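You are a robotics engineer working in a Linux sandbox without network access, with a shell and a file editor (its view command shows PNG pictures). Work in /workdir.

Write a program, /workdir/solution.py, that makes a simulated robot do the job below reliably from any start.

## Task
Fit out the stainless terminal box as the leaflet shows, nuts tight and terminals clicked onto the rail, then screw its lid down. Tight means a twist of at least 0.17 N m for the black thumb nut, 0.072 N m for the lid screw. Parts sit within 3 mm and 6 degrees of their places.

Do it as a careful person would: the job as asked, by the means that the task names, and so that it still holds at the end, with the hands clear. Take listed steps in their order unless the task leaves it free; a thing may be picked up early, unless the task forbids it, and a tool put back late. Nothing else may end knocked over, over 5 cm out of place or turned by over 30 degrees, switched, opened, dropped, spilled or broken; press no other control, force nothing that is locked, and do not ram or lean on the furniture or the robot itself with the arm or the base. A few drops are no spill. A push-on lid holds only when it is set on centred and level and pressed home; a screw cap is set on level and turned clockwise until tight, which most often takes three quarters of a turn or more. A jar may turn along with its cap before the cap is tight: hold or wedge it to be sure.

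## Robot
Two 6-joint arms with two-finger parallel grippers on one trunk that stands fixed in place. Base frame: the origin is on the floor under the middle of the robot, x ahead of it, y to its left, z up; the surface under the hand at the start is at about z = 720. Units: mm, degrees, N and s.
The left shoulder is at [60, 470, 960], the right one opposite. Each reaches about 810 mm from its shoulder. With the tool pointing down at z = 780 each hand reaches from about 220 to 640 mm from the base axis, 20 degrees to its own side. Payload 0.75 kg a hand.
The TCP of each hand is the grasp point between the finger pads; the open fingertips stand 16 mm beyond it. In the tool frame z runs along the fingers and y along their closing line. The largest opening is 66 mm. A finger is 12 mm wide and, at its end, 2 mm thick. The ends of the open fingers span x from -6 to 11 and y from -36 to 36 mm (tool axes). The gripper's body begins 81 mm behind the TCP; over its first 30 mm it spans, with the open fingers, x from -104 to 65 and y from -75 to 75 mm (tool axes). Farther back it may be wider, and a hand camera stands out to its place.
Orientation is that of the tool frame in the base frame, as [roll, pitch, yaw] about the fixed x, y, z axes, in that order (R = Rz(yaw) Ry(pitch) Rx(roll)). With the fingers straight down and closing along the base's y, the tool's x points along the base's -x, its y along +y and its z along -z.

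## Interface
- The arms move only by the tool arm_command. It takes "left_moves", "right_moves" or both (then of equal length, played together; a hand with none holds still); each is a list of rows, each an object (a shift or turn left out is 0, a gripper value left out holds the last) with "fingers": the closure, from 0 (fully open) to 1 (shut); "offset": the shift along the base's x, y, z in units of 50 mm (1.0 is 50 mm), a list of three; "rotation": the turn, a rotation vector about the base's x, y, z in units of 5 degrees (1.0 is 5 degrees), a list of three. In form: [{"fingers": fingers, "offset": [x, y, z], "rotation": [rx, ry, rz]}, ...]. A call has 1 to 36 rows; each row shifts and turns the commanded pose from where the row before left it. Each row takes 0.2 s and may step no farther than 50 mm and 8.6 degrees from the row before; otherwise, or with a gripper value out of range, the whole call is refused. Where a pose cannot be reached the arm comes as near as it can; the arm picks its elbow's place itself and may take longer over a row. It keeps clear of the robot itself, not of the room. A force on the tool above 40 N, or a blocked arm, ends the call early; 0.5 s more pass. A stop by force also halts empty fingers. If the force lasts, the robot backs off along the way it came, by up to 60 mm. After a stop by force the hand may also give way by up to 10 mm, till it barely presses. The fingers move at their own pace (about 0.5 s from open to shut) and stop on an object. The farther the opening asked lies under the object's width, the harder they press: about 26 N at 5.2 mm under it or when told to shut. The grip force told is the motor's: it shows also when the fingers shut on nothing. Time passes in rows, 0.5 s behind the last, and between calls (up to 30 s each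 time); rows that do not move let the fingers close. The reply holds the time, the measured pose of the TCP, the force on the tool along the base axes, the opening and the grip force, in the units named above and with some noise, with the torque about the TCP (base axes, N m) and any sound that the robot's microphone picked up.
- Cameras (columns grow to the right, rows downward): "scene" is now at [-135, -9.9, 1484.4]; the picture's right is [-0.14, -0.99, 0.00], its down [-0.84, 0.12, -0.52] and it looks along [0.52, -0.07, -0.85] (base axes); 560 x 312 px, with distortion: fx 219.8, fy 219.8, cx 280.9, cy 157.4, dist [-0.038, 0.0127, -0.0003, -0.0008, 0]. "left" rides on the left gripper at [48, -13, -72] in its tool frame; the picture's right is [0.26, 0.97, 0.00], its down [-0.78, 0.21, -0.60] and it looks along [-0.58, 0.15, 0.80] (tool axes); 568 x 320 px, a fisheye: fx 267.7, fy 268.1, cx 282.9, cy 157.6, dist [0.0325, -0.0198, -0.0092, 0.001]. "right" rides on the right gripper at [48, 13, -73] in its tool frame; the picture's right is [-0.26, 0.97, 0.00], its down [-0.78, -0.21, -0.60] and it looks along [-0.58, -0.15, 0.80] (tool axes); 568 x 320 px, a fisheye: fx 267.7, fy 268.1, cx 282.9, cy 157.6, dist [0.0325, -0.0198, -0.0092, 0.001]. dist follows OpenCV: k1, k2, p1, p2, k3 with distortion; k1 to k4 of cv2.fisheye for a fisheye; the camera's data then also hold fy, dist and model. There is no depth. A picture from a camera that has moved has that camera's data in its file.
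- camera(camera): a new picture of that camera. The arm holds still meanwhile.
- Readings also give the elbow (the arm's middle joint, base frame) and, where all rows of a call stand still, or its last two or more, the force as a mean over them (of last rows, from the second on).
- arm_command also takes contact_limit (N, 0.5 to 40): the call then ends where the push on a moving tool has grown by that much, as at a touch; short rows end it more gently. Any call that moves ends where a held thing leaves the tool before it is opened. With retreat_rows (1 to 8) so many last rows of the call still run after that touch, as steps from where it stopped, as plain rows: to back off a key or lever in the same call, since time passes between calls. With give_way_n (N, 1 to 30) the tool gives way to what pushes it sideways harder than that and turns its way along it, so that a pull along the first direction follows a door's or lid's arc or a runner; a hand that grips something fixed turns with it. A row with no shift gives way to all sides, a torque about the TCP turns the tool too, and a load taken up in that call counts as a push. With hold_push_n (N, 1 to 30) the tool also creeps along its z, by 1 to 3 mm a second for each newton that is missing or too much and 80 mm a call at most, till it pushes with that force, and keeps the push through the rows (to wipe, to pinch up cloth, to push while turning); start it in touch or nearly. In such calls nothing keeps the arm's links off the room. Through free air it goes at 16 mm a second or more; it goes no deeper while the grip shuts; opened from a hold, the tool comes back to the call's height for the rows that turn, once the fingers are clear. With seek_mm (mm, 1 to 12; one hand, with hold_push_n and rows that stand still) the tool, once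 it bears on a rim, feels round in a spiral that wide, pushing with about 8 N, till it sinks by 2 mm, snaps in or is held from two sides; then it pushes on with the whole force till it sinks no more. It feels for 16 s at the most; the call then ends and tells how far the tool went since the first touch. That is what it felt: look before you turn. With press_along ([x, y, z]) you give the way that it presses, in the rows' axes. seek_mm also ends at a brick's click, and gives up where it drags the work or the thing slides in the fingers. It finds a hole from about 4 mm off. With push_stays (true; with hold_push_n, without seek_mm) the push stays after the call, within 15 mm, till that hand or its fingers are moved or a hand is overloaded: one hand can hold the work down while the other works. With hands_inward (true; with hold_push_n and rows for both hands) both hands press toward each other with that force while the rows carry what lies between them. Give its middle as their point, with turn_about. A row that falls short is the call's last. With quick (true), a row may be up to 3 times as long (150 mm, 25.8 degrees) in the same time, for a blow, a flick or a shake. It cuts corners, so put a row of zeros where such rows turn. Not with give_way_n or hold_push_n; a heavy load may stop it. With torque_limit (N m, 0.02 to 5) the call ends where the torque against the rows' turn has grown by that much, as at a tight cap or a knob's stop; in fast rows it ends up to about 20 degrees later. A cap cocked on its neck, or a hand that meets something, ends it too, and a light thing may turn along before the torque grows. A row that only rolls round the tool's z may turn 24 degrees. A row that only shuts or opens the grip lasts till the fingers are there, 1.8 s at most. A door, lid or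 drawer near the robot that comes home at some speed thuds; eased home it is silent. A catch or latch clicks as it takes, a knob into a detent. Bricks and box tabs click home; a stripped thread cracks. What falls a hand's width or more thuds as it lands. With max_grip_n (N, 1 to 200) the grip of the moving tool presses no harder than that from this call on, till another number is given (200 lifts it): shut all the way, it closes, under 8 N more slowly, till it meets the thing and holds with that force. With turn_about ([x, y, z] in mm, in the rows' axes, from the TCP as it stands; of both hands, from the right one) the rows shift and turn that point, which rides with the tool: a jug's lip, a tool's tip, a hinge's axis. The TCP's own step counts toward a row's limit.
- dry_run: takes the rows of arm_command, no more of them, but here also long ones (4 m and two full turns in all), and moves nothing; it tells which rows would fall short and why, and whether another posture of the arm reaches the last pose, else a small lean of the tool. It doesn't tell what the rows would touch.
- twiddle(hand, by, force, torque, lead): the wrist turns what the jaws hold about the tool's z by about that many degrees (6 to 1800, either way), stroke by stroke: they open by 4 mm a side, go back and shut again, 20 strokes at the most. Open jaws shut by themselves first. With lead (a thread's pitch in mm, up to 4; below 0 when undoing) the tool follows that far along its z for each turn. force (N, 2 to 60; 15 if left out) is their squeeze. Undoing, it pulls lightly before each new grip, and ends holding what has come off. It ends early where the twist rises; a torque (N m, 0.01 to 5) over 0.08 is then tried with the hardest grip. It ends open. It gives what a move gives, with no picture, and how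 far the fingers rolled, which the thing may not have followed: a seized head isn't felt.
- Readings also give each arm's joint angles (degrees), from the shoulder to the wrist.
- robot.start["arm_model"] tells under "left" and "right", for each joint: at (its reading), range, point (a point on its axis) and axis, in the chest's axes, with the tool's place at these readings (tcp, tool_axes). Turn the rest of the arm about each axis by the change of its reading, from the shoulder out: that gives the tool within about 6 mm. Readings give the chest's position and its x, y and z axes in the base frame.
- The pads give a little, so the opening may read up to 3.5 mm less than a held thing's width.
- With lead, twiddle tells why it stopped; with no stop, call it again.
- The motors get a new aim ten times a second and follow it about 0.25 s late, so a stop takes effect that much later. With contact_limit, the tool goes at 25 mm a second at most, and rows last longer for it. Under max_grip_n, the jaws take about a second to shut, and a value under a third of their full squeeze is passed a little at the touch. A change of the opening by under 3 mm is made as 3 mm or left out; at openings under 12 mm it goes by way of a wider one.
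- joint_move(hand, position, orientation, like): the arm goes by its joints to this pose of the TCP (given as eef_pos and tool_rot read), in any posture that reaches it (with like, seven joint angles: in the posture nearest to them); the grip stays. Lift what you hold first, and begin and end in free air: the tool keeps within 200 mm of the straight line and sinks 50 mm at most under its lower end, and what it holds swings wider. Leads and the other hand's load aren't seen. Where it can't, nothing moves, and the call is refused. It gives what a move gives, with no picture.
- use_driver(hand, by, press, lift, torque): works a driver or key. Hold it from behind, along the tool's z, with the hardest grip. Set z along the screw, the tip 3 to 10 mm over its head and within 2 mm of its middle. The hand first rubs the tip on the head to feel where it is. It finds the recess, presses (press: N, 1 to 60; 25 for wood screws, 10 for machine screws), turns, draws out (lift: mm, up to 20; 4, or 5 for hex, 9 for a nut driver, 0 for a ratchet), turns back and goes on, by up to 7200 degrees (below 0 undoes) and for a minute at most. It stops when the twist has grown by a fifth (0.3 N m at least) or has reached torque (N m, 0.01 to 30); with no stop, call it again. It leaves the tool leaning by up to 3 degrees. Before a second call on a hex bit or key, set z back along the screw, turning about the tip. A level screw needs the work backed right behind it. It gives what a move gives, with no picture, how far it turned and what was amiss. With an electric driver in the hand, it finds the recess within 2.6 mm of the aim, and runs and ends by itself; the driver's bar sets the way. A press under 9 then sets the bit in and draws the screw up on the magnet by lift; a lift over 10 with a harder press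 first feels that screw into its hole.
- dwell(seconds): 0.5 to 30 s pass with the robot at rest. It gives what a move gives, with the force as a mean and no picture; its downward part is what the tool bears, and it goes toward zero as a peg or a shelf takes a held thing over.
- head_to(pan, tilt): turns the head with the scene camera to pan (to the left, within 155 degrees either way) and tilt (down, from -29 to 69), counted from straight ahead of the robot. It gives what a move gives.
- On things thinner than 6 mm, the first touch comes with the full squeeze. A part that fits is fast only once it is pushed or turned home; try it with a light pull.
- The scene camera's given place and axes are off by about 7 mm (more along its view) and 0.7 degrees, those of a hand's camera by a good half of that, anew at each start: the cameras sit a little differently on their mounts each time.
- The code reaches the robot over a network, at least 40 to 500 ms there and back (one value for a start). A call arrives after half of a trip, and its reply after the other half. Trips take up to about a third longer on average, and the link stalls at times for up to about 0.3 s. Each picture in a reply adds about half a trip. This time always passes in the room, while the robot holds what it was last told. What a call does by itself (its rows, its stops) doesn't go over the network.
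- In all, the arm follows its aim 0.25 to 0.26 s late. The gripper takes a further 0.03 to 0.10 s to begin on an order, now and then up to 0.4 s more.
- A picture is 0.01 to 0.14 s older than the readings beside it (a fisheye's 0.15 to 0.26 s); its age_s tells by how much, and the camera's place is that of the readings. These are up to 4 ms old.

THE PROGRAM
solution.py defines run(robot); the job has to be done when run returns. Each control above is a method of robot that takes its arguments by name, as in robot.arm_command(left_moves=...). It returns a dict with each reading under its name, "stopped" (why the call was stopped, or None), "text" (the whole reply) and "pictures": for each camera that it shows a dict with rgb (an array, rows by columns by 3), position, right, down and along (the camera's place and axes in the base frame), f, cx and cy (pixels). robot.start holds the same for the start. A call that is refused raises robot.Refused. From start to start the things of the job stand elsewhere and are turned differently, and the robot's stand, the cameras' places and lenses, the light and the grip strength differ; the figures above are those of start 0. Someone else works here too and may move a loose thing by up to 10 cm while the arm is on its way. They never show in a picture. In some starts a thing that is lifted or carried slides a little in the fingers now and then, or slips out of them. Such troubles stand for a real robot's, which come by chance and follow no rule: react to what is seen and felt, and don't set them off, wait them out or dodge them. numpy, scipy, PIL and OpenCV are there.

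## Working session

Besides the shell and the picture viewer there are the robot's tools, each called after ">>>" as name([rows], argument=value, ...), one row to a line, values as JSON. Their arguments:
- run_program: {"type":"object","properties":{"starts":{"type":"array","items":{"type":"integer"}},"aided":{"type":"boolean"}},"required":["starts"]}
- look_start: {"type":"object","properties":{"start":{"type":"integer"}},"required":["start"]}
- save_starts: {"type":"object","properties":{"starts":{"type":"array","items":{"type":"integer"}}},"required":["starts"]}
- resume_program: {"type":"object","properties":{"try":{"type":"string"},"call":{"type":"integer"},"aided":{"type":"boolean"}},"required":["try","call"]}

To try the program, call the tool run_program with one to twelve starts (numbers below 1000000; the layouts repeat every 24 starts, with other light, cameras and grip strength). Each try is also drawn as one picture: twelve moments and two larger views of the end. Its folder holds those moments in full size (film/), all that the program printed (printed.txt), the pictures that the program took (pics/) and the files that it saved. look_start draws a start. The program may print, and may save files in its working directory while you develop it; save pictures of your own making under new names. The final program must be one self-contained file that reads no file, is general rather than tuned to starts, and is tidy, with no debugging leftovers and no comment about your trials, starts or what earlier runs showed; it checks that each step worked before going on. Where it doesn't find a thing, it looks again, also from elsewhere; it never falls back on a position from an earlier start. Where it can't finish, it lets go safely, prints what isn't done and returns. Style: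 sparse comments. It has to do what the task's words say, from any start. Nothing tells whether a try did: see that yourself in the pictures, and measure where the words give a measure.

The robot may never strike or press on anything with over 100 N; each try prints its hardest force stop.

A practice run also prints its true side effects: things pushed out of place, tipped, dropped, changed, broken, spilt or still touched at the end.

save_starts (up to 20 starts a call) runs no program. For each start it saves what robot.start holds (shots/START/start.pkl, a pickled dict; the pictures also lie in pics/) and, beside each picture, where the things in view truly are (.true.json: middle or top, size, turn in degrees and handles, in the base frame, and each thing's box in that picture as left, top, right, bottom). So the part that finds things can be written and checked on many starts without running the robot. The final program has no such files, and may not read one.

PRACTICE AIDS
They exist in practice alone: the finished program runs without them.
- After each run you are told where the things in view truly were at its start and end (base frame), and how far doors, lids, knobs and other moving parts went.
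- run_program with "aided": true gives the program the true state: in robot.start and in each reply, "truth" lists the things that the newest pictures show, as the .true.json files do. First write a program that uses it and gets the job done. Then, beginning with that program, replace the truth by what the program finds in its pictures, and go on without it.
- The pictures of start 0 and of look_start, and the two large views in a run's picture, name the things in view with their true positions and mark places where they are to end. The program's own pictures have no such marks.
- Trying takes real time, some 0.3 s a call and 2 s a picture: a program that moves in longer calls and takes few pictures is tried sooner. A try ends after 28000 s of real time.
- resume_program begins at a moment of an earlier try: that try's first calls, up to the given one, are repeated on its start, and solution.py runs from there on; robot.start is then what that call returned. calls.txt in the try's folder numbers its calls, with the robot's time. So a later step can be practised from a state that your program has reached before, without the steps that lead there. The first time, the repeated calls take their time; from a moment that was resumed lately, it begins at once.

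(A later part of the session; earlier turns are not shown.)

```bash
cd /workdir && cat src/g_scene.py src/h_plan.py
```

```text
# ---------------------------------------------------------------- the bench and all that is on it

class Bench:
    """What is known of the work: keeps the things' poses up with the pictures."""

    def __init__(self, robot):
        self.robot, self.belief = robot, Belief()
        self.world = Frame(self.belief)
        self.arms = [Arm(robot, self.belief, self.world, side) for side in ("right", "left")]

        def make(kind, colour, count=1):
            return [Thing(self.belief, kind, colour) for _ in range(count)]

        (self.box,), (self.leaflet,) = make(BOX, "steel"), make(LEAFLET, "pale")
        (self.plate,), (self.rail,), (self.lid,) = make(PLATE, "orange"), make(RAIL, "steel"), make(LID, "steel")
        (self.strip,), (self.stand,) = make(STRIP, "pale"), make(STAND, "pale")
        self.terminals = [Thing(self.belief, TERMINAL, colour) for colour in ROW]
        self.nuts, self.entries, self.screws = make(NUT, "black", 2), make(ENTRY, "black", 2), make(SCREW, "steel", 6)
        self.fixtures = [self.box, self.leaflet, self.stand, self.strip]
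        self.parts = [self.plate, self.lid, self.rail] + self.terminals + self.entries + self.nuts + self.screws
        self.things = self.fixtures + self.parts

    def known(self):
        return [t for t in self.things if t.parent is not None]

    def screens(self, view, thing):
        return view.screens + [(t.model, t) for t in self.known() if t is not thing and view.faces(t)]

    def look(self, arm, first=(), find=False, strict=False):
        """Takes a picture with a hand's camera; tells for each thing in sight whether it was where expected."""
        view = View(arm.picture(), arm.camera, [(finger_model(round(arm.width, 1)), arm.tool)])
        view.q, view.arm = arm.q, arm
        return self.study(view, first, find, strict)

    def study(self, view, first=(), find=False, strict=False):
        self.view = view
        fingers, tool = view.screens[0]
        if view.arm.held is None and view.arm.width > 25:
            track(view, tool, fingers, [], 0.6)
        if strict:
            return {t: track(view, t, t.model, self.screens(view, t), 0.47, budget=60000, keep=8) for t in first}
        things = [t for t in self.known() if t is not self.leaflet and not (t.fitted and t.kind in (NUT, SCREW)) and view.faces(t)
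                  and view.distance(t.middle()) < 420 + t.model.radius]
        seen = {}
        for thing in sorted(things, key=lambda t: (first.index(t) if t in first else len(first), view.distance(t.middle()) / t.model.radius))[:None if find else 8]:
            seen[thing] = self.follow(view, thing)
        if find:
            self.discover(view)
        return seen

    def follow(self, view, thing):
        loose = thing.parent is self.world and thing in self.parts
        screens = self.screens(view, thing)
        if loose:
            thing.loosen(spread(0.1, 0.1, 0, 0, 0, 3 / thing.model.radius))
        elif thing in (self.strip, self.stand):
            thing.loosen(spread(0.7, 0.7, 0.2, 0, 0, 0.3))
        found = track(view, thing, thing.model, screens, 0.36 if thing.colour == "steel" or thing.colour == "black" and not loose else 0.55)
        if loose:
            score = self.likeness(view, thing)
            if score is not None and score < (0.45 if found else 0.6):
                thing.forget()
                return False
            if found:
                self.inspect(view, thing)
        return found

    def hidden(self, view):
        masks = [view.silhouette(t.model, t.pose()) for t in self.known() if view.faces(t)]
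        return view.blind | grow(sum(masks, np.zeros(view.blind.shape)) > 0, 2)

    def likeness(self, view, thing):
        """How well the thing's colour fills its silhouette; None where much of it is hidden."""
        shape = view.silhouette(thing.model, thing.pose()) > 0.5
        shown = shape & ~view.blind
        for other in self.known():
            if other is not thing and view.faces(other) and view.distance(other.middle()) < view.distance(thing.middle()) + other.model.radius:
                shown &= view.silhouette(other.model, other.pose()) == 0
        if shown.sum() < max(25, 0.6 * shape.sum()) or not view.inside(view.project(thing.middle())):
            return None
        return view.evidence(thing.colour)[shown].mean() + (0.2 if thing.colour == "steel" else 0)

    def shade(self, view, model, T):
        shape = ~grow(view.silhouette(model, T) < 0.5, 1) & ~view.blind
        return np.percentile(view.tones[0][..., 2][shape], 65) if shape.any() else 0.0

    def inspect(self, view, thing):
        """Gathers what the outline does not tell: grey or white, and which end is which."""
        if thing.colour in ("grey", "white"):
            thing.shades.append(self.shade(view, thing.model, thing.pose()))
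        if thing.kind.spot:
            point, channel = thing.kind.spot
            U = view.project(apply(thing.pose(), [point, apply(spin(z=180), point)]))
            if view.inside(U).all() and not view.blind[tuple(U.round().astype(int).T[::-1])].any():
                here, there = (cv2.getRectSubPix(view.tones[0][..., channel].copy(), (3, 3), tuple(u)).min() for u in U)
                thing.votes += (there - here) * 300 / view.distance(thing.middle())
                if thing.votes < 0:
                    thing.local, thing.votes = thing.local @ spin(z=180), -thing.votes

    def off_bench(self, view):
        """The pixels outside the mat's outline, and those that show the robot's trunk."""
        mat = np.zeros(view.blind.shape, np.uint8)
        if view.tones[1].any():
            cv2.fillConvexPoly(mat, cv2.convexHull(cv2.findNonZero(view.tones[1].astype(np.uint8))), 1)
        rays = view.rays(view.grid[::4, ::4])
        trunk = np.isfinite(TRUNK.entry(view.eye.pose()[:3, 3], rays.reshape(-1, 3))).reshape(rays.shape[:2])
        return (mat == 0) | (cv2.resize(trunk.astype(np.uint8), tuple(view.size)) > 0)

    def discover(self, view, among=None, reach=520):
        """Looks for the things whose place is unknown."""
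        beyond = self.off_bench(view)
        hidden = beyond | self.hidden(view)
        for colour in ("orange", "green", "blue", "red", "steel"):
            evidence = {c: view.evidence(c) for c in ((colour, "black") if colour == "steel" else (colour,))}
            for _ in range(2):
                found = False
                for centre, blob in blobs(evidence[colour], hidden, 14):
                    missing = {(t.kind, t.colour): t for t in reversed(among or self.parts) if t.parent is None
                               and (t.colour == colour or colour == "steel" and t.colour in ("grey", "white", "black"))}
                    if missing and view.distance(view.on_level(centre, TABLE)) < reach and (blob & ~hidden).sum() > 0.6 * blob.sum():
                        thing = self.name_blob(view, missing, evidence, hidden, centre, blob)
                        if thing:
                            found, hidden = True, beyond | self.hidden(view)
                if not found:
                    break

    def name_blob(self, view, missing, evidence, hidden, centre, blob):
        light = np.percentile(view.tones[0][..., 2][blob], 60)
        scale = view.f[0] / view.distance(view.on_level(centre, TABLE))
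        best = (0.0, None, None)
        for kind in dict.fromkeys(k for k, _ in missing):
            size = blob.sum() / (kind.model.radius * scale) ** 2
            dark = kind in (NUT, ENTRY)
            if size < 0.12 or size > 7 or (dark and light > -0.4) or (kind is TERMINAL and light < -0.55 and "steel" in evidence):
                continue
            seeds = [centre]
            if size > 2.6 and kind.model.radius < 40 or not blob[tuple(centre.round().astype(int)[::-1])]:
                seeds.append(np.array(cv2.minMaxLoc(cv2.distanceTransform(blob.astype(np.uint8), cv2.DIST_L2, 3))[3], float))
            proof = evidence["black" if "black" in evidence and kind in (NUT, ENTRY, TERMINAL) else next(iter(evidence))]
            for seed in seeds:
                score, T = recognise(view, kind, proof, hidden, seed, blob.sum())
                best = max(best, (score + (0.07 if kind is SCREW else 0), T, kind), key=lambda b: b[0])
        score, T, kind = best
        if score < 0.7:
            return None
        options = [t for (k, _), t in missing.items() if k is kind]
        white = kind is TERMINAL and self.shade(view, kind.model, T) > 0.5
        thing = max(options, key=lambda t: (t.colour == "white") == white)
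        self.settle(view, thing, T)
        return thing

    def settle(self, view, thing, T):
        """Enters a thing that rests on the table about at T."""
        thing.reset(view.eye, inv(view.eye.pose()) @ T, spread(0, 0))
        thing.attach(self.world, spread(3, 3, 20, 5, 5, 5))
        thing.pin(thing.local, 1e3, 1e3, 0.15, 0.2, 0.2, 1e3)
        thing.shades = []
        if track(view, thing, thing.model, self.screens(view, thing), 0.4, search=False):
            self.inspect(view, thing)

    def overview(self, picture, widen=1.0):
        """Finds the large things in a picture from the head: the box, its neighbours, then the loose ones."""
        view = View(picture, Frame(self.belief, self.world, camera_pose(picture), spread(5, 0.6)))
        blank = View({**picture, "rgb": cv2.morphologyEx(view.rgb, cv2.MORPH_CLOSE, np.ones((13, 13), np.uint8))}, view.eye)
        areas = [(self.box, (480, 0), -90, (55, 60, 3)), (self.leaflet, (220, 0), 0, (28, 45, 6)),
                 (self.strip, (80, -265), -90, (10, 10, 2)), (self.stand, (0, -385), 0, (10, 10, 2))]
        for thing, place, yaw, size in areas:
            if thing.parent is None and (thing is self.box or self.box.parent):
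                x, y = np.add(place, 0 if thing is self.box else self.box.pose()[:2, 3])
                a, b, c = np.multiply(size, widen)
                thing.reset(self.world, shift(x, y, TABLE) @ spin(z=yaw), spread(a, b, 0.1, 0.05, 0.05, c))
                if not track(blank if thing is self.leaflet else view, thing, thing.model, self.screens(view, thing), 0.35, budget=40000):
                    thing.forget()
                elif thing in (self.strip, self.stand):
                    thing.loosen(spread(6, 6, 0, 0, 0, 2))
        self.discover(view, self.parts[:3], 2000)
        return view


# ---------------------------------------------------------------- room for the hand

def lattice(x0, x1, y0, y1, z0, z1, step=22):
    """Points on the surface of a block."""
    lines = [np.linspace(a, b, int(np.ceil((b - a) / step)) + 1) for a, b in ((x0, x1), (y0, y1), (z0, z1))]
    P = np.stack(np.meshgrid(*lines), -1).reshape(-1, 3)
    return P[((P == (x0, y0, z0)) | (P == (x1, y1, z1))).any(1)]


def hand_points():
    """Points of the shut hand, how each moves as it opens, and its class: tip, finger or body."""
    (blade, _), (root, _) = finger_solids()
    rings = [(1 - f) * blade[:4] + f * blade[4:8] for f in (0, 0.1, 0.2, 0.32, 0.45, 0.6, 0.8, 1)]
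    rings = [np.r_[r, (r[[0, 2]] + r[[1, 3]]) / 2] for r in rings]
    finger = np.concatenate(rings + [root[4:], (root[:4] + root[[4, 10, 11, 5]]) / 2])
    grade = (np.arange(len(finger)) >= 30).astype(int)
    body = np.concatenate([lattice(-28, 16, -75, 75, -98, -76), lattice(38, 66, -28, 28, -92, -62, 30),
                           lattice(-113, -65, -21, 21, -140, -95, 24), lattice(-62, 30, -30, 30, -190, -100, 46)])
    return (np.r_[finger, finger * (1, -1, 1), body], np.repeat([0.5, -0.5, 0], [len(finger), len(finger), len(body)]),
            np.r_[grade, grade, np.full(len(body), 2)])


def bench_top(box, step, margin):
    """A grid of points on the bench, to which the box is bolted."""
    x, y = np.meshgrid(np.arange(BENCH[0] + margin, BENCH[1] - margin, step), np.arange(BENCH[2] + margin, BENCH[3] - margin, step))
    return apply(box, np.c_[x.ravel(), y.ravel(), 0 * x.ravel()])


def on_bench(box, P, margin):
    x, y, _ = np.moveaxis(apply(inv(box), P), -1, 0)
    return (x > BENCH[0] + margin) & (x < BENCH[1] - margin) & (y > BENCH[2] + margin) & (y < BENCH[3] - margin)


class Terrain:
    """Heights of all that stands on the bench, widened by several margins."""

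    CORNER, SIZE, RADII = np.array([-60, -850]), np.array([1000, 1600]), (2, 5, 10, 18, 30, 55)
    POINTS, SLIDE, CLASS = hand_points()
    # for tips, fingers and body: which widening, and how far above it
    TIGHT, ROOMY, WIDE = ((0, 1, 2), (-1, 1, 5)), ((1, 2, 3), (-1, 4, 14)), ((3, 3, 4), (18, 18, 22))

    def __init__(self, things, box):
        self.box = box.pose()
        shapes = [(apply(t.pose(), s.points), t.kind.margin) for t in things for s in t.model.solids]
        self.maps = np.zeros((len(self.RADII), *self.SIZE), np.uint8)
        for P, margin in sorted(shapes + [(s.points, 0) for s in TRUNK.solids], key=lambda s: s[0][:, 2].max()):
            outline = cv2.convexHull((P[:, :2] - self.CORNER)[:, ::-1].round().astype(np.int32))
            top = int(np.clip(P[:, 2].max() - TABLE + 0.5, 0, 255))
            for heights, radius in zip(self.maps, self.RADII):
                cv2.fillConvexPoly(heights, outline, top)
                cv2.polylines(heights, [outline], True, top, 2 * (radius + margin))

    def above(self, P, level):
        cell = np.clip((P[..., :2] - self.CORNER + 0.5).astype(np.int32), 0, self.SIZE - 1)
        return P[..., 2] - TABLE - self.maps[level, cell[..., 0], cell[..., 1]]

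    def free(self, arm, q, opening, *margins):
        """For each set of margins, which postures leave the hand and forearm that much room."""
        T = arm.poses(q).astype(np.float32)
        P = self.POINTS.astype(np.float32) @ np.swapaxes(T[:, :3, :3], 1, 2) + T[:, None, :3, 3]
        P += (np.reshape(opening, (-1, 1)) * self.SLIDE).astype(np.float32)[..., None] * T[:, None, :3, 1]
        joints = chain(q + arm.joints.offset)[2]
        forearm = apply(arm.base.pose(), np.linspace(joints[:, 2], joints[:, 3], 8, axis=1))
        clear = ((self.above(forearm, 4) > 45) & (self.above(forearm, 5) > 18)).all(1)
        return [clear & (self.above(P, np.take(levels, self.CLASS)) > np.take(heights, self.CLASS)).all(1) for levels, heights in margins]

    def passable(self, arm, path, margins):
        path = np.asarray(path)
        if not np.isfinite(path).all() or not self.free(arm, path, max(arm.width, arm.opening), margins)[0].all():
            return False
        if arm.held is None or margins is self.TIGHT:
            return True
        T = arm.poses(path) @ arm.held.local
        P = np.r_[arm.held.model.corners, arm.held.model.P[::4]]
        return (self.above(P @ np.swapaxes(T[:, :3, :3], 1, 2) + T[:, None, :3, 3], margins[0][1]) > margins[1][1] + 2).all()

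    def rate(self, arm, tools, opening, lean_cost=0.7, roll=0.2):
        """How awkward each tool pose is for the arm; inf where it cannot be taken."""
        shape, tools = tools.shape[:-2], tools.reshape(-1, 4, 4)
        cost = np.full(len(tools), np.inf)
        k = np.flatnonzero((np.abs(tools[:, 2, 1]) < roll) & (tools[:, 2, 2] < -0.5))
        q = arm.solve(tools[k])
        ok = within_range(q)
        k, q = k[ok], q[ok]
        tight, roomy = self.free(arm, q, np.broadcast_to(opening, shape).ravel()[k], self.TIGHT, self.ROOMY)
        lean = np.degrees(np.arccos(np.minimum(-tools[k, 2, 2], 1))) / 30
        cost[k] = np.where(tight, 3.0 * ~roomy + strain(q) + lean_cost * lean ** 2 * np.where(tools[k, 2, 0] < 0, 1.6, 1), np.inf)
        return cost.reshape(shape)

    def spots(self, kind, count=9, apart=65):
        """Free places on the table, spread out, where a part may be set down."""
        room = ndimage.distance_transform_edt(self.maps[0, ::5, ::5] == 0) * 5
        least = np.sort(np.ptp(kind.model.corners, axis=0))[1] / 2 + 14
        P = bench_top(self.box, 10, 50)[:, :2].astype(int)
        P = P[(P[:, 0] > 230) & (P[:, 0] < 620)]
        room = room[tuple(((P - self.CORNER) // 5).T)]
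        worth = np.where(room > least, np.minimum(room - least, 50) - 0.12 * np.abs(P[:, 1]) - 0.1 * np.abs(P[:, 0] - 300), -np.inf)
        found = []
        while len(found) < count and np.isfinite(worth.max()):
            found.append(P[worth.argmax()])
            worth[np.linalg.norm(P - found[-1], axis=1) < apart] = -np.inf
        return found

    def vacant(self, kind, poses, level):
        """Which poses put a part on the bench and clear of all else."""
        P = np.r_[kind.model.corners, kind.model.P[::3]] @ np.swapaxes(poses[:, :3, :3], 1, 2) + poses[:, None, :3, 3]
        return ((self.above(P * (1, 1, 0), level) == -TABLE) & on_bench(self.box, P, -15)).all(1)

    def stages(self, kind, *spacing):
        """Poses in which the part could wait on the table."""
        poses = np.array([shift(x, y, TABLE) @ spin(z=yaw) @ rest for x, y in self.spots(kind, *spacing)
                          for rest in kind.rests[:2 if kind is TERMINAL else 1]
                          for yaw in range(0, 360, 15 if kind.mass > 0.05 else 30)]).reshape(-1, 4, 4)
        return poses[self.vacant(kind, poses, 2)]


def strain(q):
    """Grows as a posture nears the joints' limits, a straight elbow or a straight wrist."""
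    low, high = JOINT_LOW + (10, 10, 16, 25, 14, 25), JOINT_HIGH - (10, 8, 10, 25, 8, 25)
    return (np.maximum(low - q, 0) + np.maximum(q - high, 0)) @ (0.1, 0.2, 0.13, 0.08, 0.12, 0.08)


def downward(yaw, roll, lean):
    """Orientations of the tool, reckoned from straight down."""
    return Rotation.from_euler("ZXY", np.c_[yaw, roll, lean], degrees=True).as_matrix() @ turn((0, 180, 0))


def tools_at(places, R, point=TIP):
    """Tool poses with these orientations that put a point of the tool at these places."""
    T = np.tile(np.eye(4), (len(R), 1, 1))
    T[:, :3, :3], T[:, :3, 3] = R, places - (R @ np.asarray(point)[..., None])[..., 0]
    return T


def eased(a, b, pace=1.0):
    """Joint path from a to b, one posture for each row."""
    T = forward(np.linspace(a, b, 5))
    length = sum(np.linalg.norm(gap(v, u).reshape(2, 3), axis=1) for u, v in zip(T, T[1:]))
    n = int((length / (40, 7)).max() / pace) + 2
    speed = np.minimum(np.minimum(np.arange(n), np.arange(n)[::-1]) * 0.6 + 0.4, 1)
    return a + np.outer(np.cumsum(speed) / speed.sum(), b - a)


def ladder(arm, q):
    """Postures that lift the hand from q, straight up as far as the arm's reach lets it."""
    rungs, T = [q], arm.poses(q)
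    for height in (20, 45, 75, 110, 150, 200, 260):
        U = shift(z=height) @ T
        wrist = U[:3, 3] - HAND * U[:3, 2] - arm.base.pose()[:3, 3]
        U[:2, 3] -= unit(wrist[:2]) * max(0, np.hypot(*wrist[:2]) - np.sqrt(max(601 ** 2 - wrist[2] ** 2, 0)))
        r = arm.solve(U)
        rungs.append(r if within_range(r, 4) and np.abs(r - rungs[-1]).max() < 35 else rungs[-1] - (0, 5, 0, 0, 0, 0))
    return rungs + [np.r_[q[0], arm.home[1:5], q[5]]]


def route(terrain, arm, goal):
    """A joint path that rises, crosses over everything with room to spare and comes down."""
    up, down = ends = [ladder(arm, q) for q in (arm.q, goal)]
    for margins in (Terrain.WIDE, Terrain.ROOMY):
        usable = []
        for rungs in ends:
            usable.append([])
            for i, q in enumerate(rungs):
                if i > 2 and not terrain.passable(arm, np.linspace(rungs[i - 1], q, 6)[1:], Terrain.TIGHT):
                    break
                if terrain.passable(arm, [q], margins):
                    usable[-1].append(i)
        for i, j in sorted(((i, j) for i in usable[0] for j in usable[1]), key=lambda p: p[0] ** 1.5 + p[1] ** 1.5):
            if terrain.passable(arm, np.r_[[up[i]], eased(up[i], down[j], 0.3)], margins):
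                return climb(up[:i + 1]) + list(eased(up[i], down[j], 0.7 if arm.load > 0.1 else 1)) + climb(down[j::-1])
    raise Trouble("no free way for the arm")


def climb(rungs):
    return [q for a, b in zip(rungs, rungs[1:]) for q in np.linspace(a, b, 3)[1:]]


# ---------------------------------------------------------------- which hand takes a part, how, and where to

REGRASP = 5.0


class Move:
    """One carry: the arm, its grasp, the twin under which the part is taken, and where it goes."""

    def __init__(self, cost, arm, grasp, twin, place, final):
        self.cost, self.arm, self.grasp, self.twin, self.place, self.final = cost, arm, grasp, twin, place, final


def rating(terrain, arms, poses, grasps, lean_cost=0.7, spare=11):
    """Cost of holding a part in each pose (rows) with each arm and grasp (columns)."""
    tools, opening = np.array([g.tool for g in grasps]), np.array([min(g.opening, g.width + spare) for g in grasps])
    extra = np.array([g.cost / 2 for g in grasps])
    return np.concatenate([terrain.rate(a, poses[:, None] @ tools, opening, lean_cost) + extra for a in arms], 1).astype(np.float32)


def plan(terrain, arms, thing, goals, spare):
    """The first of the cheapest series of carries that brings a part to one of the goal poses."""
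    kind, grasps, here = thing.kind, thing.kind.grasps, thing.pose()
    starts, ends = rating(terrain, arms, here @ np.array(kind.twins), grasps), rating(terrain, arms, np.array(goals), grasps, 2.5, spare)
    ends[:, np.tile([not g.final for g in grasps], len(arms))] = np.inf
    total, stages = starts.min(0) + ends, None
    for enough, spacing in ((REGRASP, (9, 65)), (np.inf, (40, 25))):
        if total.min() < enough or not np.isfinite(starts.min()):
            break
        stages = terrain.stages(kind, *spacing)
        held = rating(terrain, arms, stages, grasps)
        left = (held + ends.min(0)).min(1, initial=np.inf) + REGRASP
        for _ in range(2):
            left = np.minimum(left, (held + (held + left[:, None]).min(0, initial=np.inf)).min(1, initial=np.inf) + REGRASP)
        left += np.linalg.norm(stages[:, :2, 3] - here[:2, 3], axis=1) / 400
        total = np.r_[starts.min(0) + ends, starts.min(0) + held + left[:, None]]
    place, column = np.unravel_index(total.argmin(), total.shape)
    final = place < len(goals)
    return Move(total[place, column], arms[column // len(grasps)], grasps[column % len(grasps)], kind.twins[starts[:, column].argmin()],
                place if final else stages[place - len(goals)], final)


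def graspable(terrain, arms, kind, T):
    return rating(terrain, arms, T @ np.array(kind.twins), kind.grasps).min()


def plan_skew(terrain, arms, thing, random, n=8000):
    """A pinch from any side, good enough to carry a small part into the open."""
    here, middle = thing.pose(), thing.middle()
    corners = apply(here, thing.model.corners) - middle
    height = np.ptp(corners[:, 2])
    yaw, roll, lean, aside, level = (random.uniform(-1, 1, (n, 5)) * (180, 30 * (height > 20), 55, 0.3, 0.15)).T
    line = downward(yaw, 0 * roll, lean)[:, :, 1]
    width = 2 * np.abs(line @ corners.T).max(1)
    skew = np.degrees(np.arccos(np.minimum(np.abs(line @ np.hstack([(here @ t)[:3, :3] for t in thing.kind.twins])).max(1), 1)))
    tips = middle + np.outer(level * height, EZ) + np.cross(line, EZ) * thing.model.radius * aside[:, None]
    tools, approaches = (tools_at(tips, downward(yaw, r, lean)) for r in (0 * roll, roll))
    cost = np.where(width < 60, skew / 5 + np.abs(roll) / 8 + 8 * np.abs(aside) + 5 * level, np.inf)
    stages = np.array([shift(*p) @ spin(z=a) @ shift(*-middle[:2]) @ here for p in terrain.spots(thing.kind) for a in range(0, 360, 30)])
    best = Move(np.inf, *[None] * 5)
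    for arm in arms if len(stages) else ():
        start = cost + terrain.rate(arm, approaches, np.minimum(width + 11, 65), roll=0.6)
        k = np.argsort(start)[:40]
        grasps = [Grasp(inv(here) @ tools[i], width[i], 0, False, inv(here) @ approaches[i]) for i in k]
        total = start[k] + rating(terrain, [arm], stages, grasps) + np.arange(len(stages))[:, None] // 12 / 3
        place, column = np.unravel_index(total.argmin(), total.shape)
        best = min(best, Move(total.min(), arm, grasps[column], np.eye(4), stages[place], False), key=lambda m: m.cost)
    return best


def plan_drag(terrain, arms, thing, random, n=100000):
    """Cost, arm, tool pose and way with which the shut fingers, pressing on a part, slide it to a better place."""
    here, middle, kind = thing.pose(), thing.middle(), thing.kind
    ways = np.array([turn((0, 0, a)) @ EX * length for length in (35, 70, 110) for a in range(0, 360, 15)])
    ways = ways[[terrain.vacant(kind, np.array([pose(way * f) @ here for f in np.linspace(0.2, 1, 9)]), 0).all() for way in ways]]
    value = [min(20, graspable(terrain, arms, kind, pose(way) @ here)) + np.linalg.norm(way) / 60
             + min(np.linalg.norm(middle + way - a.shoulder) for a in arms) / 30
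             - terrain.above((middle + way) * (1, 1, 0), 5) / 15 for way in ways]
    spot = middle + random.uniform(-1, 1, (n, 3)) * (1, 1, 0) * 0.6 * thing.model.radius
    sky = apply(inv(here), middle + 1e5 * EZ)
    tops = [1e5 * (1 - np.minimum(thing.model.entry(sky, apply(inv(here), spot + d) - sky), 2)) for d in 5 * np.r_[np.eye(2, 3), -np.eye(2, 3)]]
    flat = (np.ptp(tops, axis=0) < 1) & (tops[0] > -1e3)
    spot = (spot + np.outer(tops[0], EZ))[flat]
    R = downward(*(random.uniform(-1, 1, (len(spot), 3)) * (180, 40, 55)).T)
    tools = tools_at(spot, R, TIP - 5 * np.outer(np.sign(R[:, 2, 0]), EX))
    best = (np.inf, None, None, None)
    for arm in arms:
        start = terrain.rate(arm, tools, 0, roll=1) + 4 * np.linalg.norm((spot - middle)[:, :2], axis=1) / thing.model.radius
        k = np.argsort(start)[:150]
        for i in np.argsort(value)[:20]:
            total = value[i] + start[k] + np.max([terrain.rate(arm, pose(ways[i] * f) @ tools[k], 0, roll=1) for f in (0.25, 0.5, 0.75, 1)], 0) / 2
            best = min(best, (total.min(), arm, tools[k[total.argmin()]], ways[i]), key=lambda b: b[0])
    return best


def free_stage(terrain, arm, thing):
    """The handiest place on the table for the part that the arm holds."""
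    stages = terrain.stages(thing.kind)
    if not arm.grasp.square:
        stages = np.array([shift(*p, TABLE) @ spin(z=yaw) @ thing.kind.resting(thing.kind.nearest_rest(thing.pose())[:3, :3])
                           for p in terrain.spots(thing.kind) for yaw in range(0, 360, 30)]).reshape(-1, 4, 4)
    cost = rating(terrain, [arm], stages, [arm.grasp])[:, 0] + np.linalg.norm(stages[:, :2, 3] - thing.middle()[:2], axis=1) / 400
    if not np.isfinite(cost).any():
        raise Trouble(f"no room for the {thing}")
    return stages[cost.argmin()]


def best_stroke(terrain, arms, T, grasps, opening):
    """Cost, arm, grasp and the first and last yaw of the best clockwise stroke about the upright axis of T."""
    frames, options = np.array([T @ spin(z=-3 * i) for i in range(120)]), []
    for arm in arms:
        for grasp in grasps:
            tools = frames @ grasp.tool
            cost, q = terrain.rate(arm, tools, opening), arm.solve(tools)
            cost[~(np.abs(q - np.roll(q, 1, 0)).max(1) < 11)] = np.inf
            for n in (60, 48, 40, 32, 24, 20, 16, 12, 10, 8, 6, 5, 4):
                mean = np.lib.stride_tricks.sliding_window_view(np.r_[cost, cost[:n]], n + 1).mean(1) / 2 + 50 / n + grasp.cost
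                options.append((mean.min(), arm, grasp, -3 * mean.argmin(), -3 * (mean.argmin() + n)))
    return min(options, key=lambda o: o[0])
```

```bash
cd /workdir && cat src/i_hand.py
```

```text
# ---------------------------------------------------------------- looking round, taking and setting down

class Handler(Bench):
    """Moves the hands over the bench."""

    def __init__(self, robot):
        super().__init__(robot)
        self.random = np.random.default_rng(0)
        self.lenses = {a: View(robot.start["pictures"][a.side], a.camera, [(finger_model(66.0), a.tool)]) for a in self.arms}
        self.open_area = {a: ~grow(view.blind, 9) & view.inside(view.grid, 16) for a, view in self.lenses.items()}

    def terrain(self, *but):
        return Terrain([t for t in self.known() if t not in but and all(t is not a.held for a in self.arms)], self.box)

    def go(self, arm, q, rest=2):
        """Takes an arm to a posture in free air, with the other one parked."""
        self.park(arm)
        arm.follow(route(self.terrain(), arm, q), rest, learn=True)
        if not arm.anchored:
            arm.anchor()

    def park(self, but=None):
        for arm in self.arms:
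            if arm is not but and np.abs(arm.q - arm.home).max() > 8:
                arm.follow(route(self.terrain(), arm, arm.home), learn=True)

    def begin(self):
        """Parks the arms and finds the box, first with the head, then with each hand."""
        for arm in self.arms:
            arm.follow(list(eased(arm.q, arm.q - (0, 9, 0, 0, 0, 0))) + list(eased(arm.q - (0, 9, 0, 0, 0, 0), arm.home)), 1)
            arm.anchor()
        for pan, tilt, widen in ((0, 52, 1), (-10, 58, 1.3), (10, 46, 1.6), (0, 60, 2)):
            self.robot.head_to(pan=pan, tilt=tilt)
            self.overview(self.robot.camera(camera="scene")["pictures"]["scene"], widen)
            if all(t.parent for t in self.fixtures):
                break
        else:
            raise Trouble("the box and its neighbours are not to be seen")
        for arm in self.arms[::-1]:
            self.calibrate(arm)

    def calibrate(self, arm):
        """Views the box from several sides, which tells how the arm's readings are off."""
        points, taken = apply(self.box.pose(), BOX.model.corners[:48:2]), []
        for _ in range(7):
            _, q, _ = self.vantage([arm], points, 430 if not taken else 380, taken, height=275 if not taken else 0, occlusion=False)
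            self.go(arm, q)
            taken.append(q)
            if self.look(arm, [self.box], strict=True).get(self.box):
                arm.sightings += 1
            if arm.sightings == 3:
                return
        raise Trouble(f"the {arm.side} camera does not make out the box")

    def vantage(self, arms, points, reach, taken=(), height=0, occlusion=True):
        """An arm and posture from which the camera sees many of the points, and which ones."""
        terrain, n, options = self.terrain(), 2500, []
        for arm in arms:
            R = downward(*self.random.uniform((-180, -14, -30), (180, 14, 50), (n, 3)).T)
            mark = arm.camera.local[:3, 3] + np.outer(self.random.uniform(0.6, 0.9, n) * reach, (-0.33, 0, 0.94))
            T = tools_at(points[self.random.integers(len(points), size=n)], R, mark)
            q = arm.solve(T)
            q = q[within_range(q) & (T[:, 2, 3] > TABLE + height)]
            q = q[strain(q) < 1.5]
            q = q[terrain.free(arm, q, 66, Terrain.WIDE)[0]][:400]
            eyes, lens = arm.poses(q) @ arm.camera.local, self.lenses[arm]
            Q = (points - eyes[:, None, :3, 3]) @ eyes[:, :3, :3]
            U = np.clip(lens.pixels(Q), 0, lens.size - 1).astype(int)
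            far = np.linalg.norm(Q, axis=2)
            seen = self.open_area[arm][U[..., 1], U[..., 0]] & (far < reach) & (eyes[:, None, 2, 3] - points[:, 2] > 0.55 * far)
            worth = 1 / (1 + (np.abs(q - arm.q) * (2, 2, 2, 1, 1, 1)).max(1, initial=0) / 300)
            for old in taken:
                worth *= np.minimum(0.2 + np.abs(q - old).max(1, initial=0) / 70, 1)
            for i in np.argsort(-worth * seen.sum(1))[:10]:
                for t in (self.box, self.leaflet, self.stand) if occlusion else ():
                    I = inv(t.pose())
                    seen[i] &= t.model.entry(apply(I, eyes[i, :3, 3]), (points - eyes[i, :3, 3]) @ I[:3, :3].T) > 0.99
                options.append((worth[i] * seen[i].sum(), arm, q[i], seen[i]))
        if not options:
            raise Trouble("no place to look from")
        return max(options, key=lambda o: o[0])[1:]

    def search(self, done, reach, near=None):
        """Looks over the bench, or round a place on it, until done() holds."""
        points = bench_top(self.box.pose(), 24, 8)
        points = points[(points[:, 0] > 180) & (self.terrain().above(points, 0) > -2)] + (0, 0, 3)
        weight = apply(inv(self.box.pose()), points)[:, 0] > -290
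        points = points[weight if near is None else np.linalg.norm(points[:, :2] - near[:2], axis=1) < 140]
        for _ in range(30):
            if done() or len(points) < 3:
                break
            arm, q, seen = self.vantage(self.arms, points, reach)
            if seen.sum() < 3:
                break
            arm.opening = 66
            self.go(arm, q)
            self.look(arm, find=True)
            points = points[~seen]
        return done()

    def hover(self, terrain, arm, T, distance):
        """A posture short of a tool pose from which the way to it is straight and free."""
        for slant in (1, 0.5, 0):
            away = unit(EZ * (1 - slant) - slant * T[:3, 2])
            path = arm.solve(np.array([pose(away * d) @ T for d in np.linspace(8, distance, 6)]))
            if within_range(path, 4).all() and terrain.passable(arm, path, Terrain.TIGHT):
                return path[-1]
        return ladder(arm, arm.solve(T))[2]

    def pick(self, thing, move):
        arm, grasp, terrain = move.arm, move.grasp, self.terrain(thing)
        thing.local = thing.local @ move.twin
        planned = thing.pose() @ grasp.approach
        arm.opening = grasp.opening
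        q = self.hover(terrain, arm, planned, 50)
        arm.opening = 66 if terrain.free(arm, q[None], 66, Terrain.ROOMY)[0][0] else grasp.opening
        self.go(arm, q)
        if not self.look(arm, [thing], find=True).get(thing):
            raise Trouble(f"the {thing} is not where it was")
        T = thing.pose() @ grasp.approach
        if np.abs(gap(T, planned)).max() > 3 and not np.isfinite(self.terrain(thing).rate(arm, T, grasp.opening, roll=0.7)):
            raise Trouble(f"the {thing} needs another grasp")
        arm.jaws(grasp.opening)
        way = arm.pose()[:3, 3] - T[:3, 3]
        arm.line(pose(way * 0.35) @ T, learn=True)
        arm.settle(pose(way * 0.35) @ T, 1.5, 2.5, 2, tries=3)
        if thing.kind is SCREW:
            self.straddle(arm, thing, grasp)
        else:
            arm.line(T, 8)
            arm.settle(T, 1.3, 1.3, 2, learn=False)
        before = inv(grasp.tool) @ grasp.approach @ thing.within(arm.tool)
        arm.jaws(0)
        if not grasp.width - (5 if grasp.square else 25) < arm.width < grasp.width + 3 or arm.width < 1:
            arm.jaws(min(66, grasp.opening + 4))
            arm.line(pose(way) @ T)
            thing.loosen(spread(4, 4, 0, 0, 0, 10))
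            raise Trouble(f"the fingers missed the {thing}")
        self.take(arm, thing, grasp, before)
        arm.line(shift(z=12) @ arm.pose())

    def straddle(self, arm, screw, grasp):
        """Sets the fingertips on the table on both sides of a screw's head."""
        arm.line(shift(z=4) @ screw.pose() @ grasp.tool, 8)
        self.look(arm, [screw])
        T = screw.pose() @ grasp.tool
        arm.settle(shift(z=2) @ T, 0.7, 1.5, 2, learn=False)
        arm.follow([arm.toward(T, TIP, np.array([0.5, 0.5, 1, 2, 2, 2]))], 1, push=-0.7 * EZ)
        self.look(arm, [screw])

    def take(self, arm, thing, grasp, before):
        """The fingers have centred and squared the part along their closing line."""
        thing.attach(arm.tool, spread(0.5, 10, 0.5, 10, 1.5, 10))
        thing.local = before
        if grasp.square:
            thing.pin(inv(grasp.tool), 1e3, 0.4, 1e3, 1.5, 1e3, 1.0)
        arm.held, arm.grasp, arm.load, arm.holding_width = thing, grasp, thing.kind.mass, arm.width
        thing.handled = True

    def gauge(self, arm):
        """Views a held screw against the bare mat, since it may have tilted in the fingers."""
        screw, terrain, n = arm.held, self.terrain(), 3000
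        spots = bench_top(self.box.pose(), 15, 50)
        spots = spots[terrain.above(spots, 4) > -2]
        eye = arm.camera.local[:3, 3]
        mark = eye + np.outer(self.random.uniform(150, 240, n), unit(TIP - eye))
        q = arm.solve(tools_at(spots[self.random.integers(len(spots), size=n)], downward(*self.random.uniform((-180, -12, -5), (180, 12, 40), (n, 3)).T), mark))
        q = q[within_range(q)]
        q = q[terrain.free(arm, q, arm.width, Terrain.WIDE)[0]]
        if not len(q):
            raise Trouble(f"no place to view the {screw}")
        self.go(arm, q[(np.abs(q - arm.q).max(1) + 20 * strain(q)).argmin()])
        screw.loosen(spread(1.3, 0.1, 1.3, 1, 7, 1))
        if not self.look(arm, [screw]).get(screw):
            raise Trouble(f"the {screw} lies badly in the fingers")


    def recheck(self, arm, *others):
        """Finds how the held part lies in the fingers now, since it may have slid."""
        thing = arm.held
        if arm.width < arm.holding_width - 3 and arm.width < 0.5 * arm.grasp.width:
            raise Trouble(f"the {thing} has left the fingers")
        for slide, twist in [(0.4, 1)] if thing.kind is SCREW else [(1.0, 2.5), (4, 10)]:
            thing.loosen(spread(slide, 0.1, slide, twist / 3, twist, twist / 6))
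            if self.look(arm, [*others, thing]).get(thing):
                return True
        return False

    def let_go(self, arm, parent, opening):
        thing = arm.held
        thing.attach(parent, spread(0, 0))
        arm.held, arm.load = None, 0.0
        arm.jaws(opening)

    def back_off(self, arm, thing, distance=50):
        arm.line(arm.poses(self.hover(self.terrain(thing), arm, arm.pose(), distance)), rest=1)

    def set_down(self, arm, place):
        """Leaves the held part on the table."""
        thing, terrain = arm.held, self.terrain()

        def tool():
            for local in (thing.local, inv(arm.grasp.tool)):
                T = place @ inv(local)
                T[2, 3] += TABLE - apply(T @ thing.local, thing.model.corners)[:, 2].min()
                if np.isfinite(terrain.rate(arm, shift(z=1) @ T, arm.grasp.opening)):
                    break
            return T

        self.go(arm, arm.solve(shift(z=30) @ tool()))
        self.recheck(arm)
        T = tool()
        arm.line(shift(z=5) @ T)
        arm.settle(shift(z=5) @ T, 3, 3, 2, tries=2, learn=False)
        for _ in range(3):
            arm.line(shift(z=-2) @ T)
            if arm.pose()[2, 3] < T[2, 3] + 1:
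                break
        self.let_go(arm, self.world, arm.grasp.opening)
        thing.loosen(spread(2, 2, 20, 30, 30, 4 if arm.grasp.square else 15))
        thing.pin(thing.kind.nearest_rest(thing.local), 1e3, 1e3, 0.15, 0.2, 0.2, 1e3)
        self.back_off(arm, thing)

    def locate(self, choices):
        """Makes sure that the place of one of these parts is known."""
        def found():
            return any(t.parent is not None for t in choices)

        for near, reach in [(t.last_seen, 330) for t in choices if t.last_seen is not None][:2] + [(None, 380), (None, 280)]:
            if self.search(found, reach, near):
                return
        raise Trouble(f"no {choices[0]} is to be seen")

    def fetch(self, choices, goals, spare=11):
        """Gets one of some like parts into a hand that can bring it to a goal pose."""
        for _ in range(9):
            self.locate(choices)
            moves = [(plan(self.terrain(t), self.arms, t, goals(), spare), t) for t in choices if t.parent is not None]
            move, thing = min(moves, key=lambda m: m[0].cost - 50 * m[1].handled)
            if not np.isfinite(move.cost):
                self.free_up(thing, goals(), spare)
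                continue
            self.pick(thing, move)
            if move.final:
                return move
            self.set_down(move.arm, move.place)
        raise Trouble(f"no good grasp on the {thing}")

    def free_up(self, thing, goals, spare):
        """Moves a part that cannot be taken to its goal as it lies, or one that is in its way."""
        terrain = self.terrain(thing)
        if self.make_room(thing, goals, spare):
            return
        if np.isfinite(graspable(terrain, self.arms, thing.kind, thing.pose())):
            raise Trouble(f"the {thing} cannot be brought to its place")
        move = plan_skew(terrain, self.arms, thing, self.random) if thing.kind in (TERMINAL, NUT, ENTRY) else None
        if move and np.isfinite(move.cost):
            self.pick(thing, move)
            self.set_down(move.arm, move.place)
        else:
            self.drag(thing)

    def make_room(self, thing, goals, spare):
        others = [t for t in self.parts if t.parent is self.world and t is not thing and t.kind is not SCREW]
        for other in sorted(others, key=lambda t: np.linalg.norm(t.middle() - thing.middle()))[:5]:
            move = plan(self.terrain(thing, other), self.arms, thing, goals, spare)
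            if np.isfinite(move.cost):
                terrain = self.terrain(other)
                stages = terrain.stages(other.kind, 30, 40)
                for T in [thing.pose()] + [move.place] * (not move.final):
                    stages = stages[np.linalg.norm(stages[:, :3, 3] - T[:3, 3], axis=1) > (thing.model.radius + other.model.radius) / 2 + 70]
                away = plan(terrain, self.arms, other, stages, 11) if len(stages) else None
                if away and np.isfinite(away.cost):
                    self.pick(other, away)
                    self.set_down(away.arm, stages[away.place] if away.final else away.place)
                    return True
        return False

    def drag(self, thing):
        terrain, middle = self.terrain(thing), thing.middle()
        cost, arm, T, way = plan_drag(terrain, self.arms, thing, self.random)
        if not np.isfinite(cost):
            raise Trouble(f"the {thing} is out of reach")
        arm.jaws(0)
        self.go(arm, self.hover(terrain, arm, T, 35))
        self.look(arm, [thing])
        if thing.parent is None or np.linalg.norm(thing.middle() - middle) > 12:
            raise Trouble(f"the {thing} is not where it was")
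        T = pose(thing.middle() - middle) @ T
        arm.line(shift(z=4) @ T, learn=True)
        arm.settle(shift(z=4) @ T, 2, 2, 3, tries=2, learn=False)
        path = arm.solve(np.array([pose(way * f) @ T for f in np.r_[0, 0, 0, np.linspace(0, 1, 14)]]))
        arm.follow(path, 2, push=-4 * EZ + np.outer(np.arange(len(path)) > 3, 2 * unit(way)))
        arm.follow([arm.q], 1)
        thing.local = pose(way) @ thing.local
        self.back_off(arm, thing)
        thing.forget()

    def lift_clear(self, arm):
        arm.follow(climb(ladder(arm, arm.q)[:3]), 1)
        arm.anchor()

    def recover(self):
        """After trouble: brings the hands into free air and empties them."""
        for arm in self.arms:
            thing = arm.held
            if thing is None and arm.width < 60 and arm.opening < 3:
                arm.jaws(min(66, arm.width + 8))
            if not self.terrain().passable(arm, [arm.q], Terrain.WIDE) or not arm.anchored:
                self.lift_clear(arm)
            if thing is None:
                continue
            arm.jaws(0)
            if arm.width < max(0.5 * arm.grasp.width, arm.holding_width - 8):
                thing.forget()
                arm.held, arm.load = None, 0.0
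                arm.jaws(66)
            else:
                self.set_down(arm, free_stage(self.terrain(), arm, thing))
```

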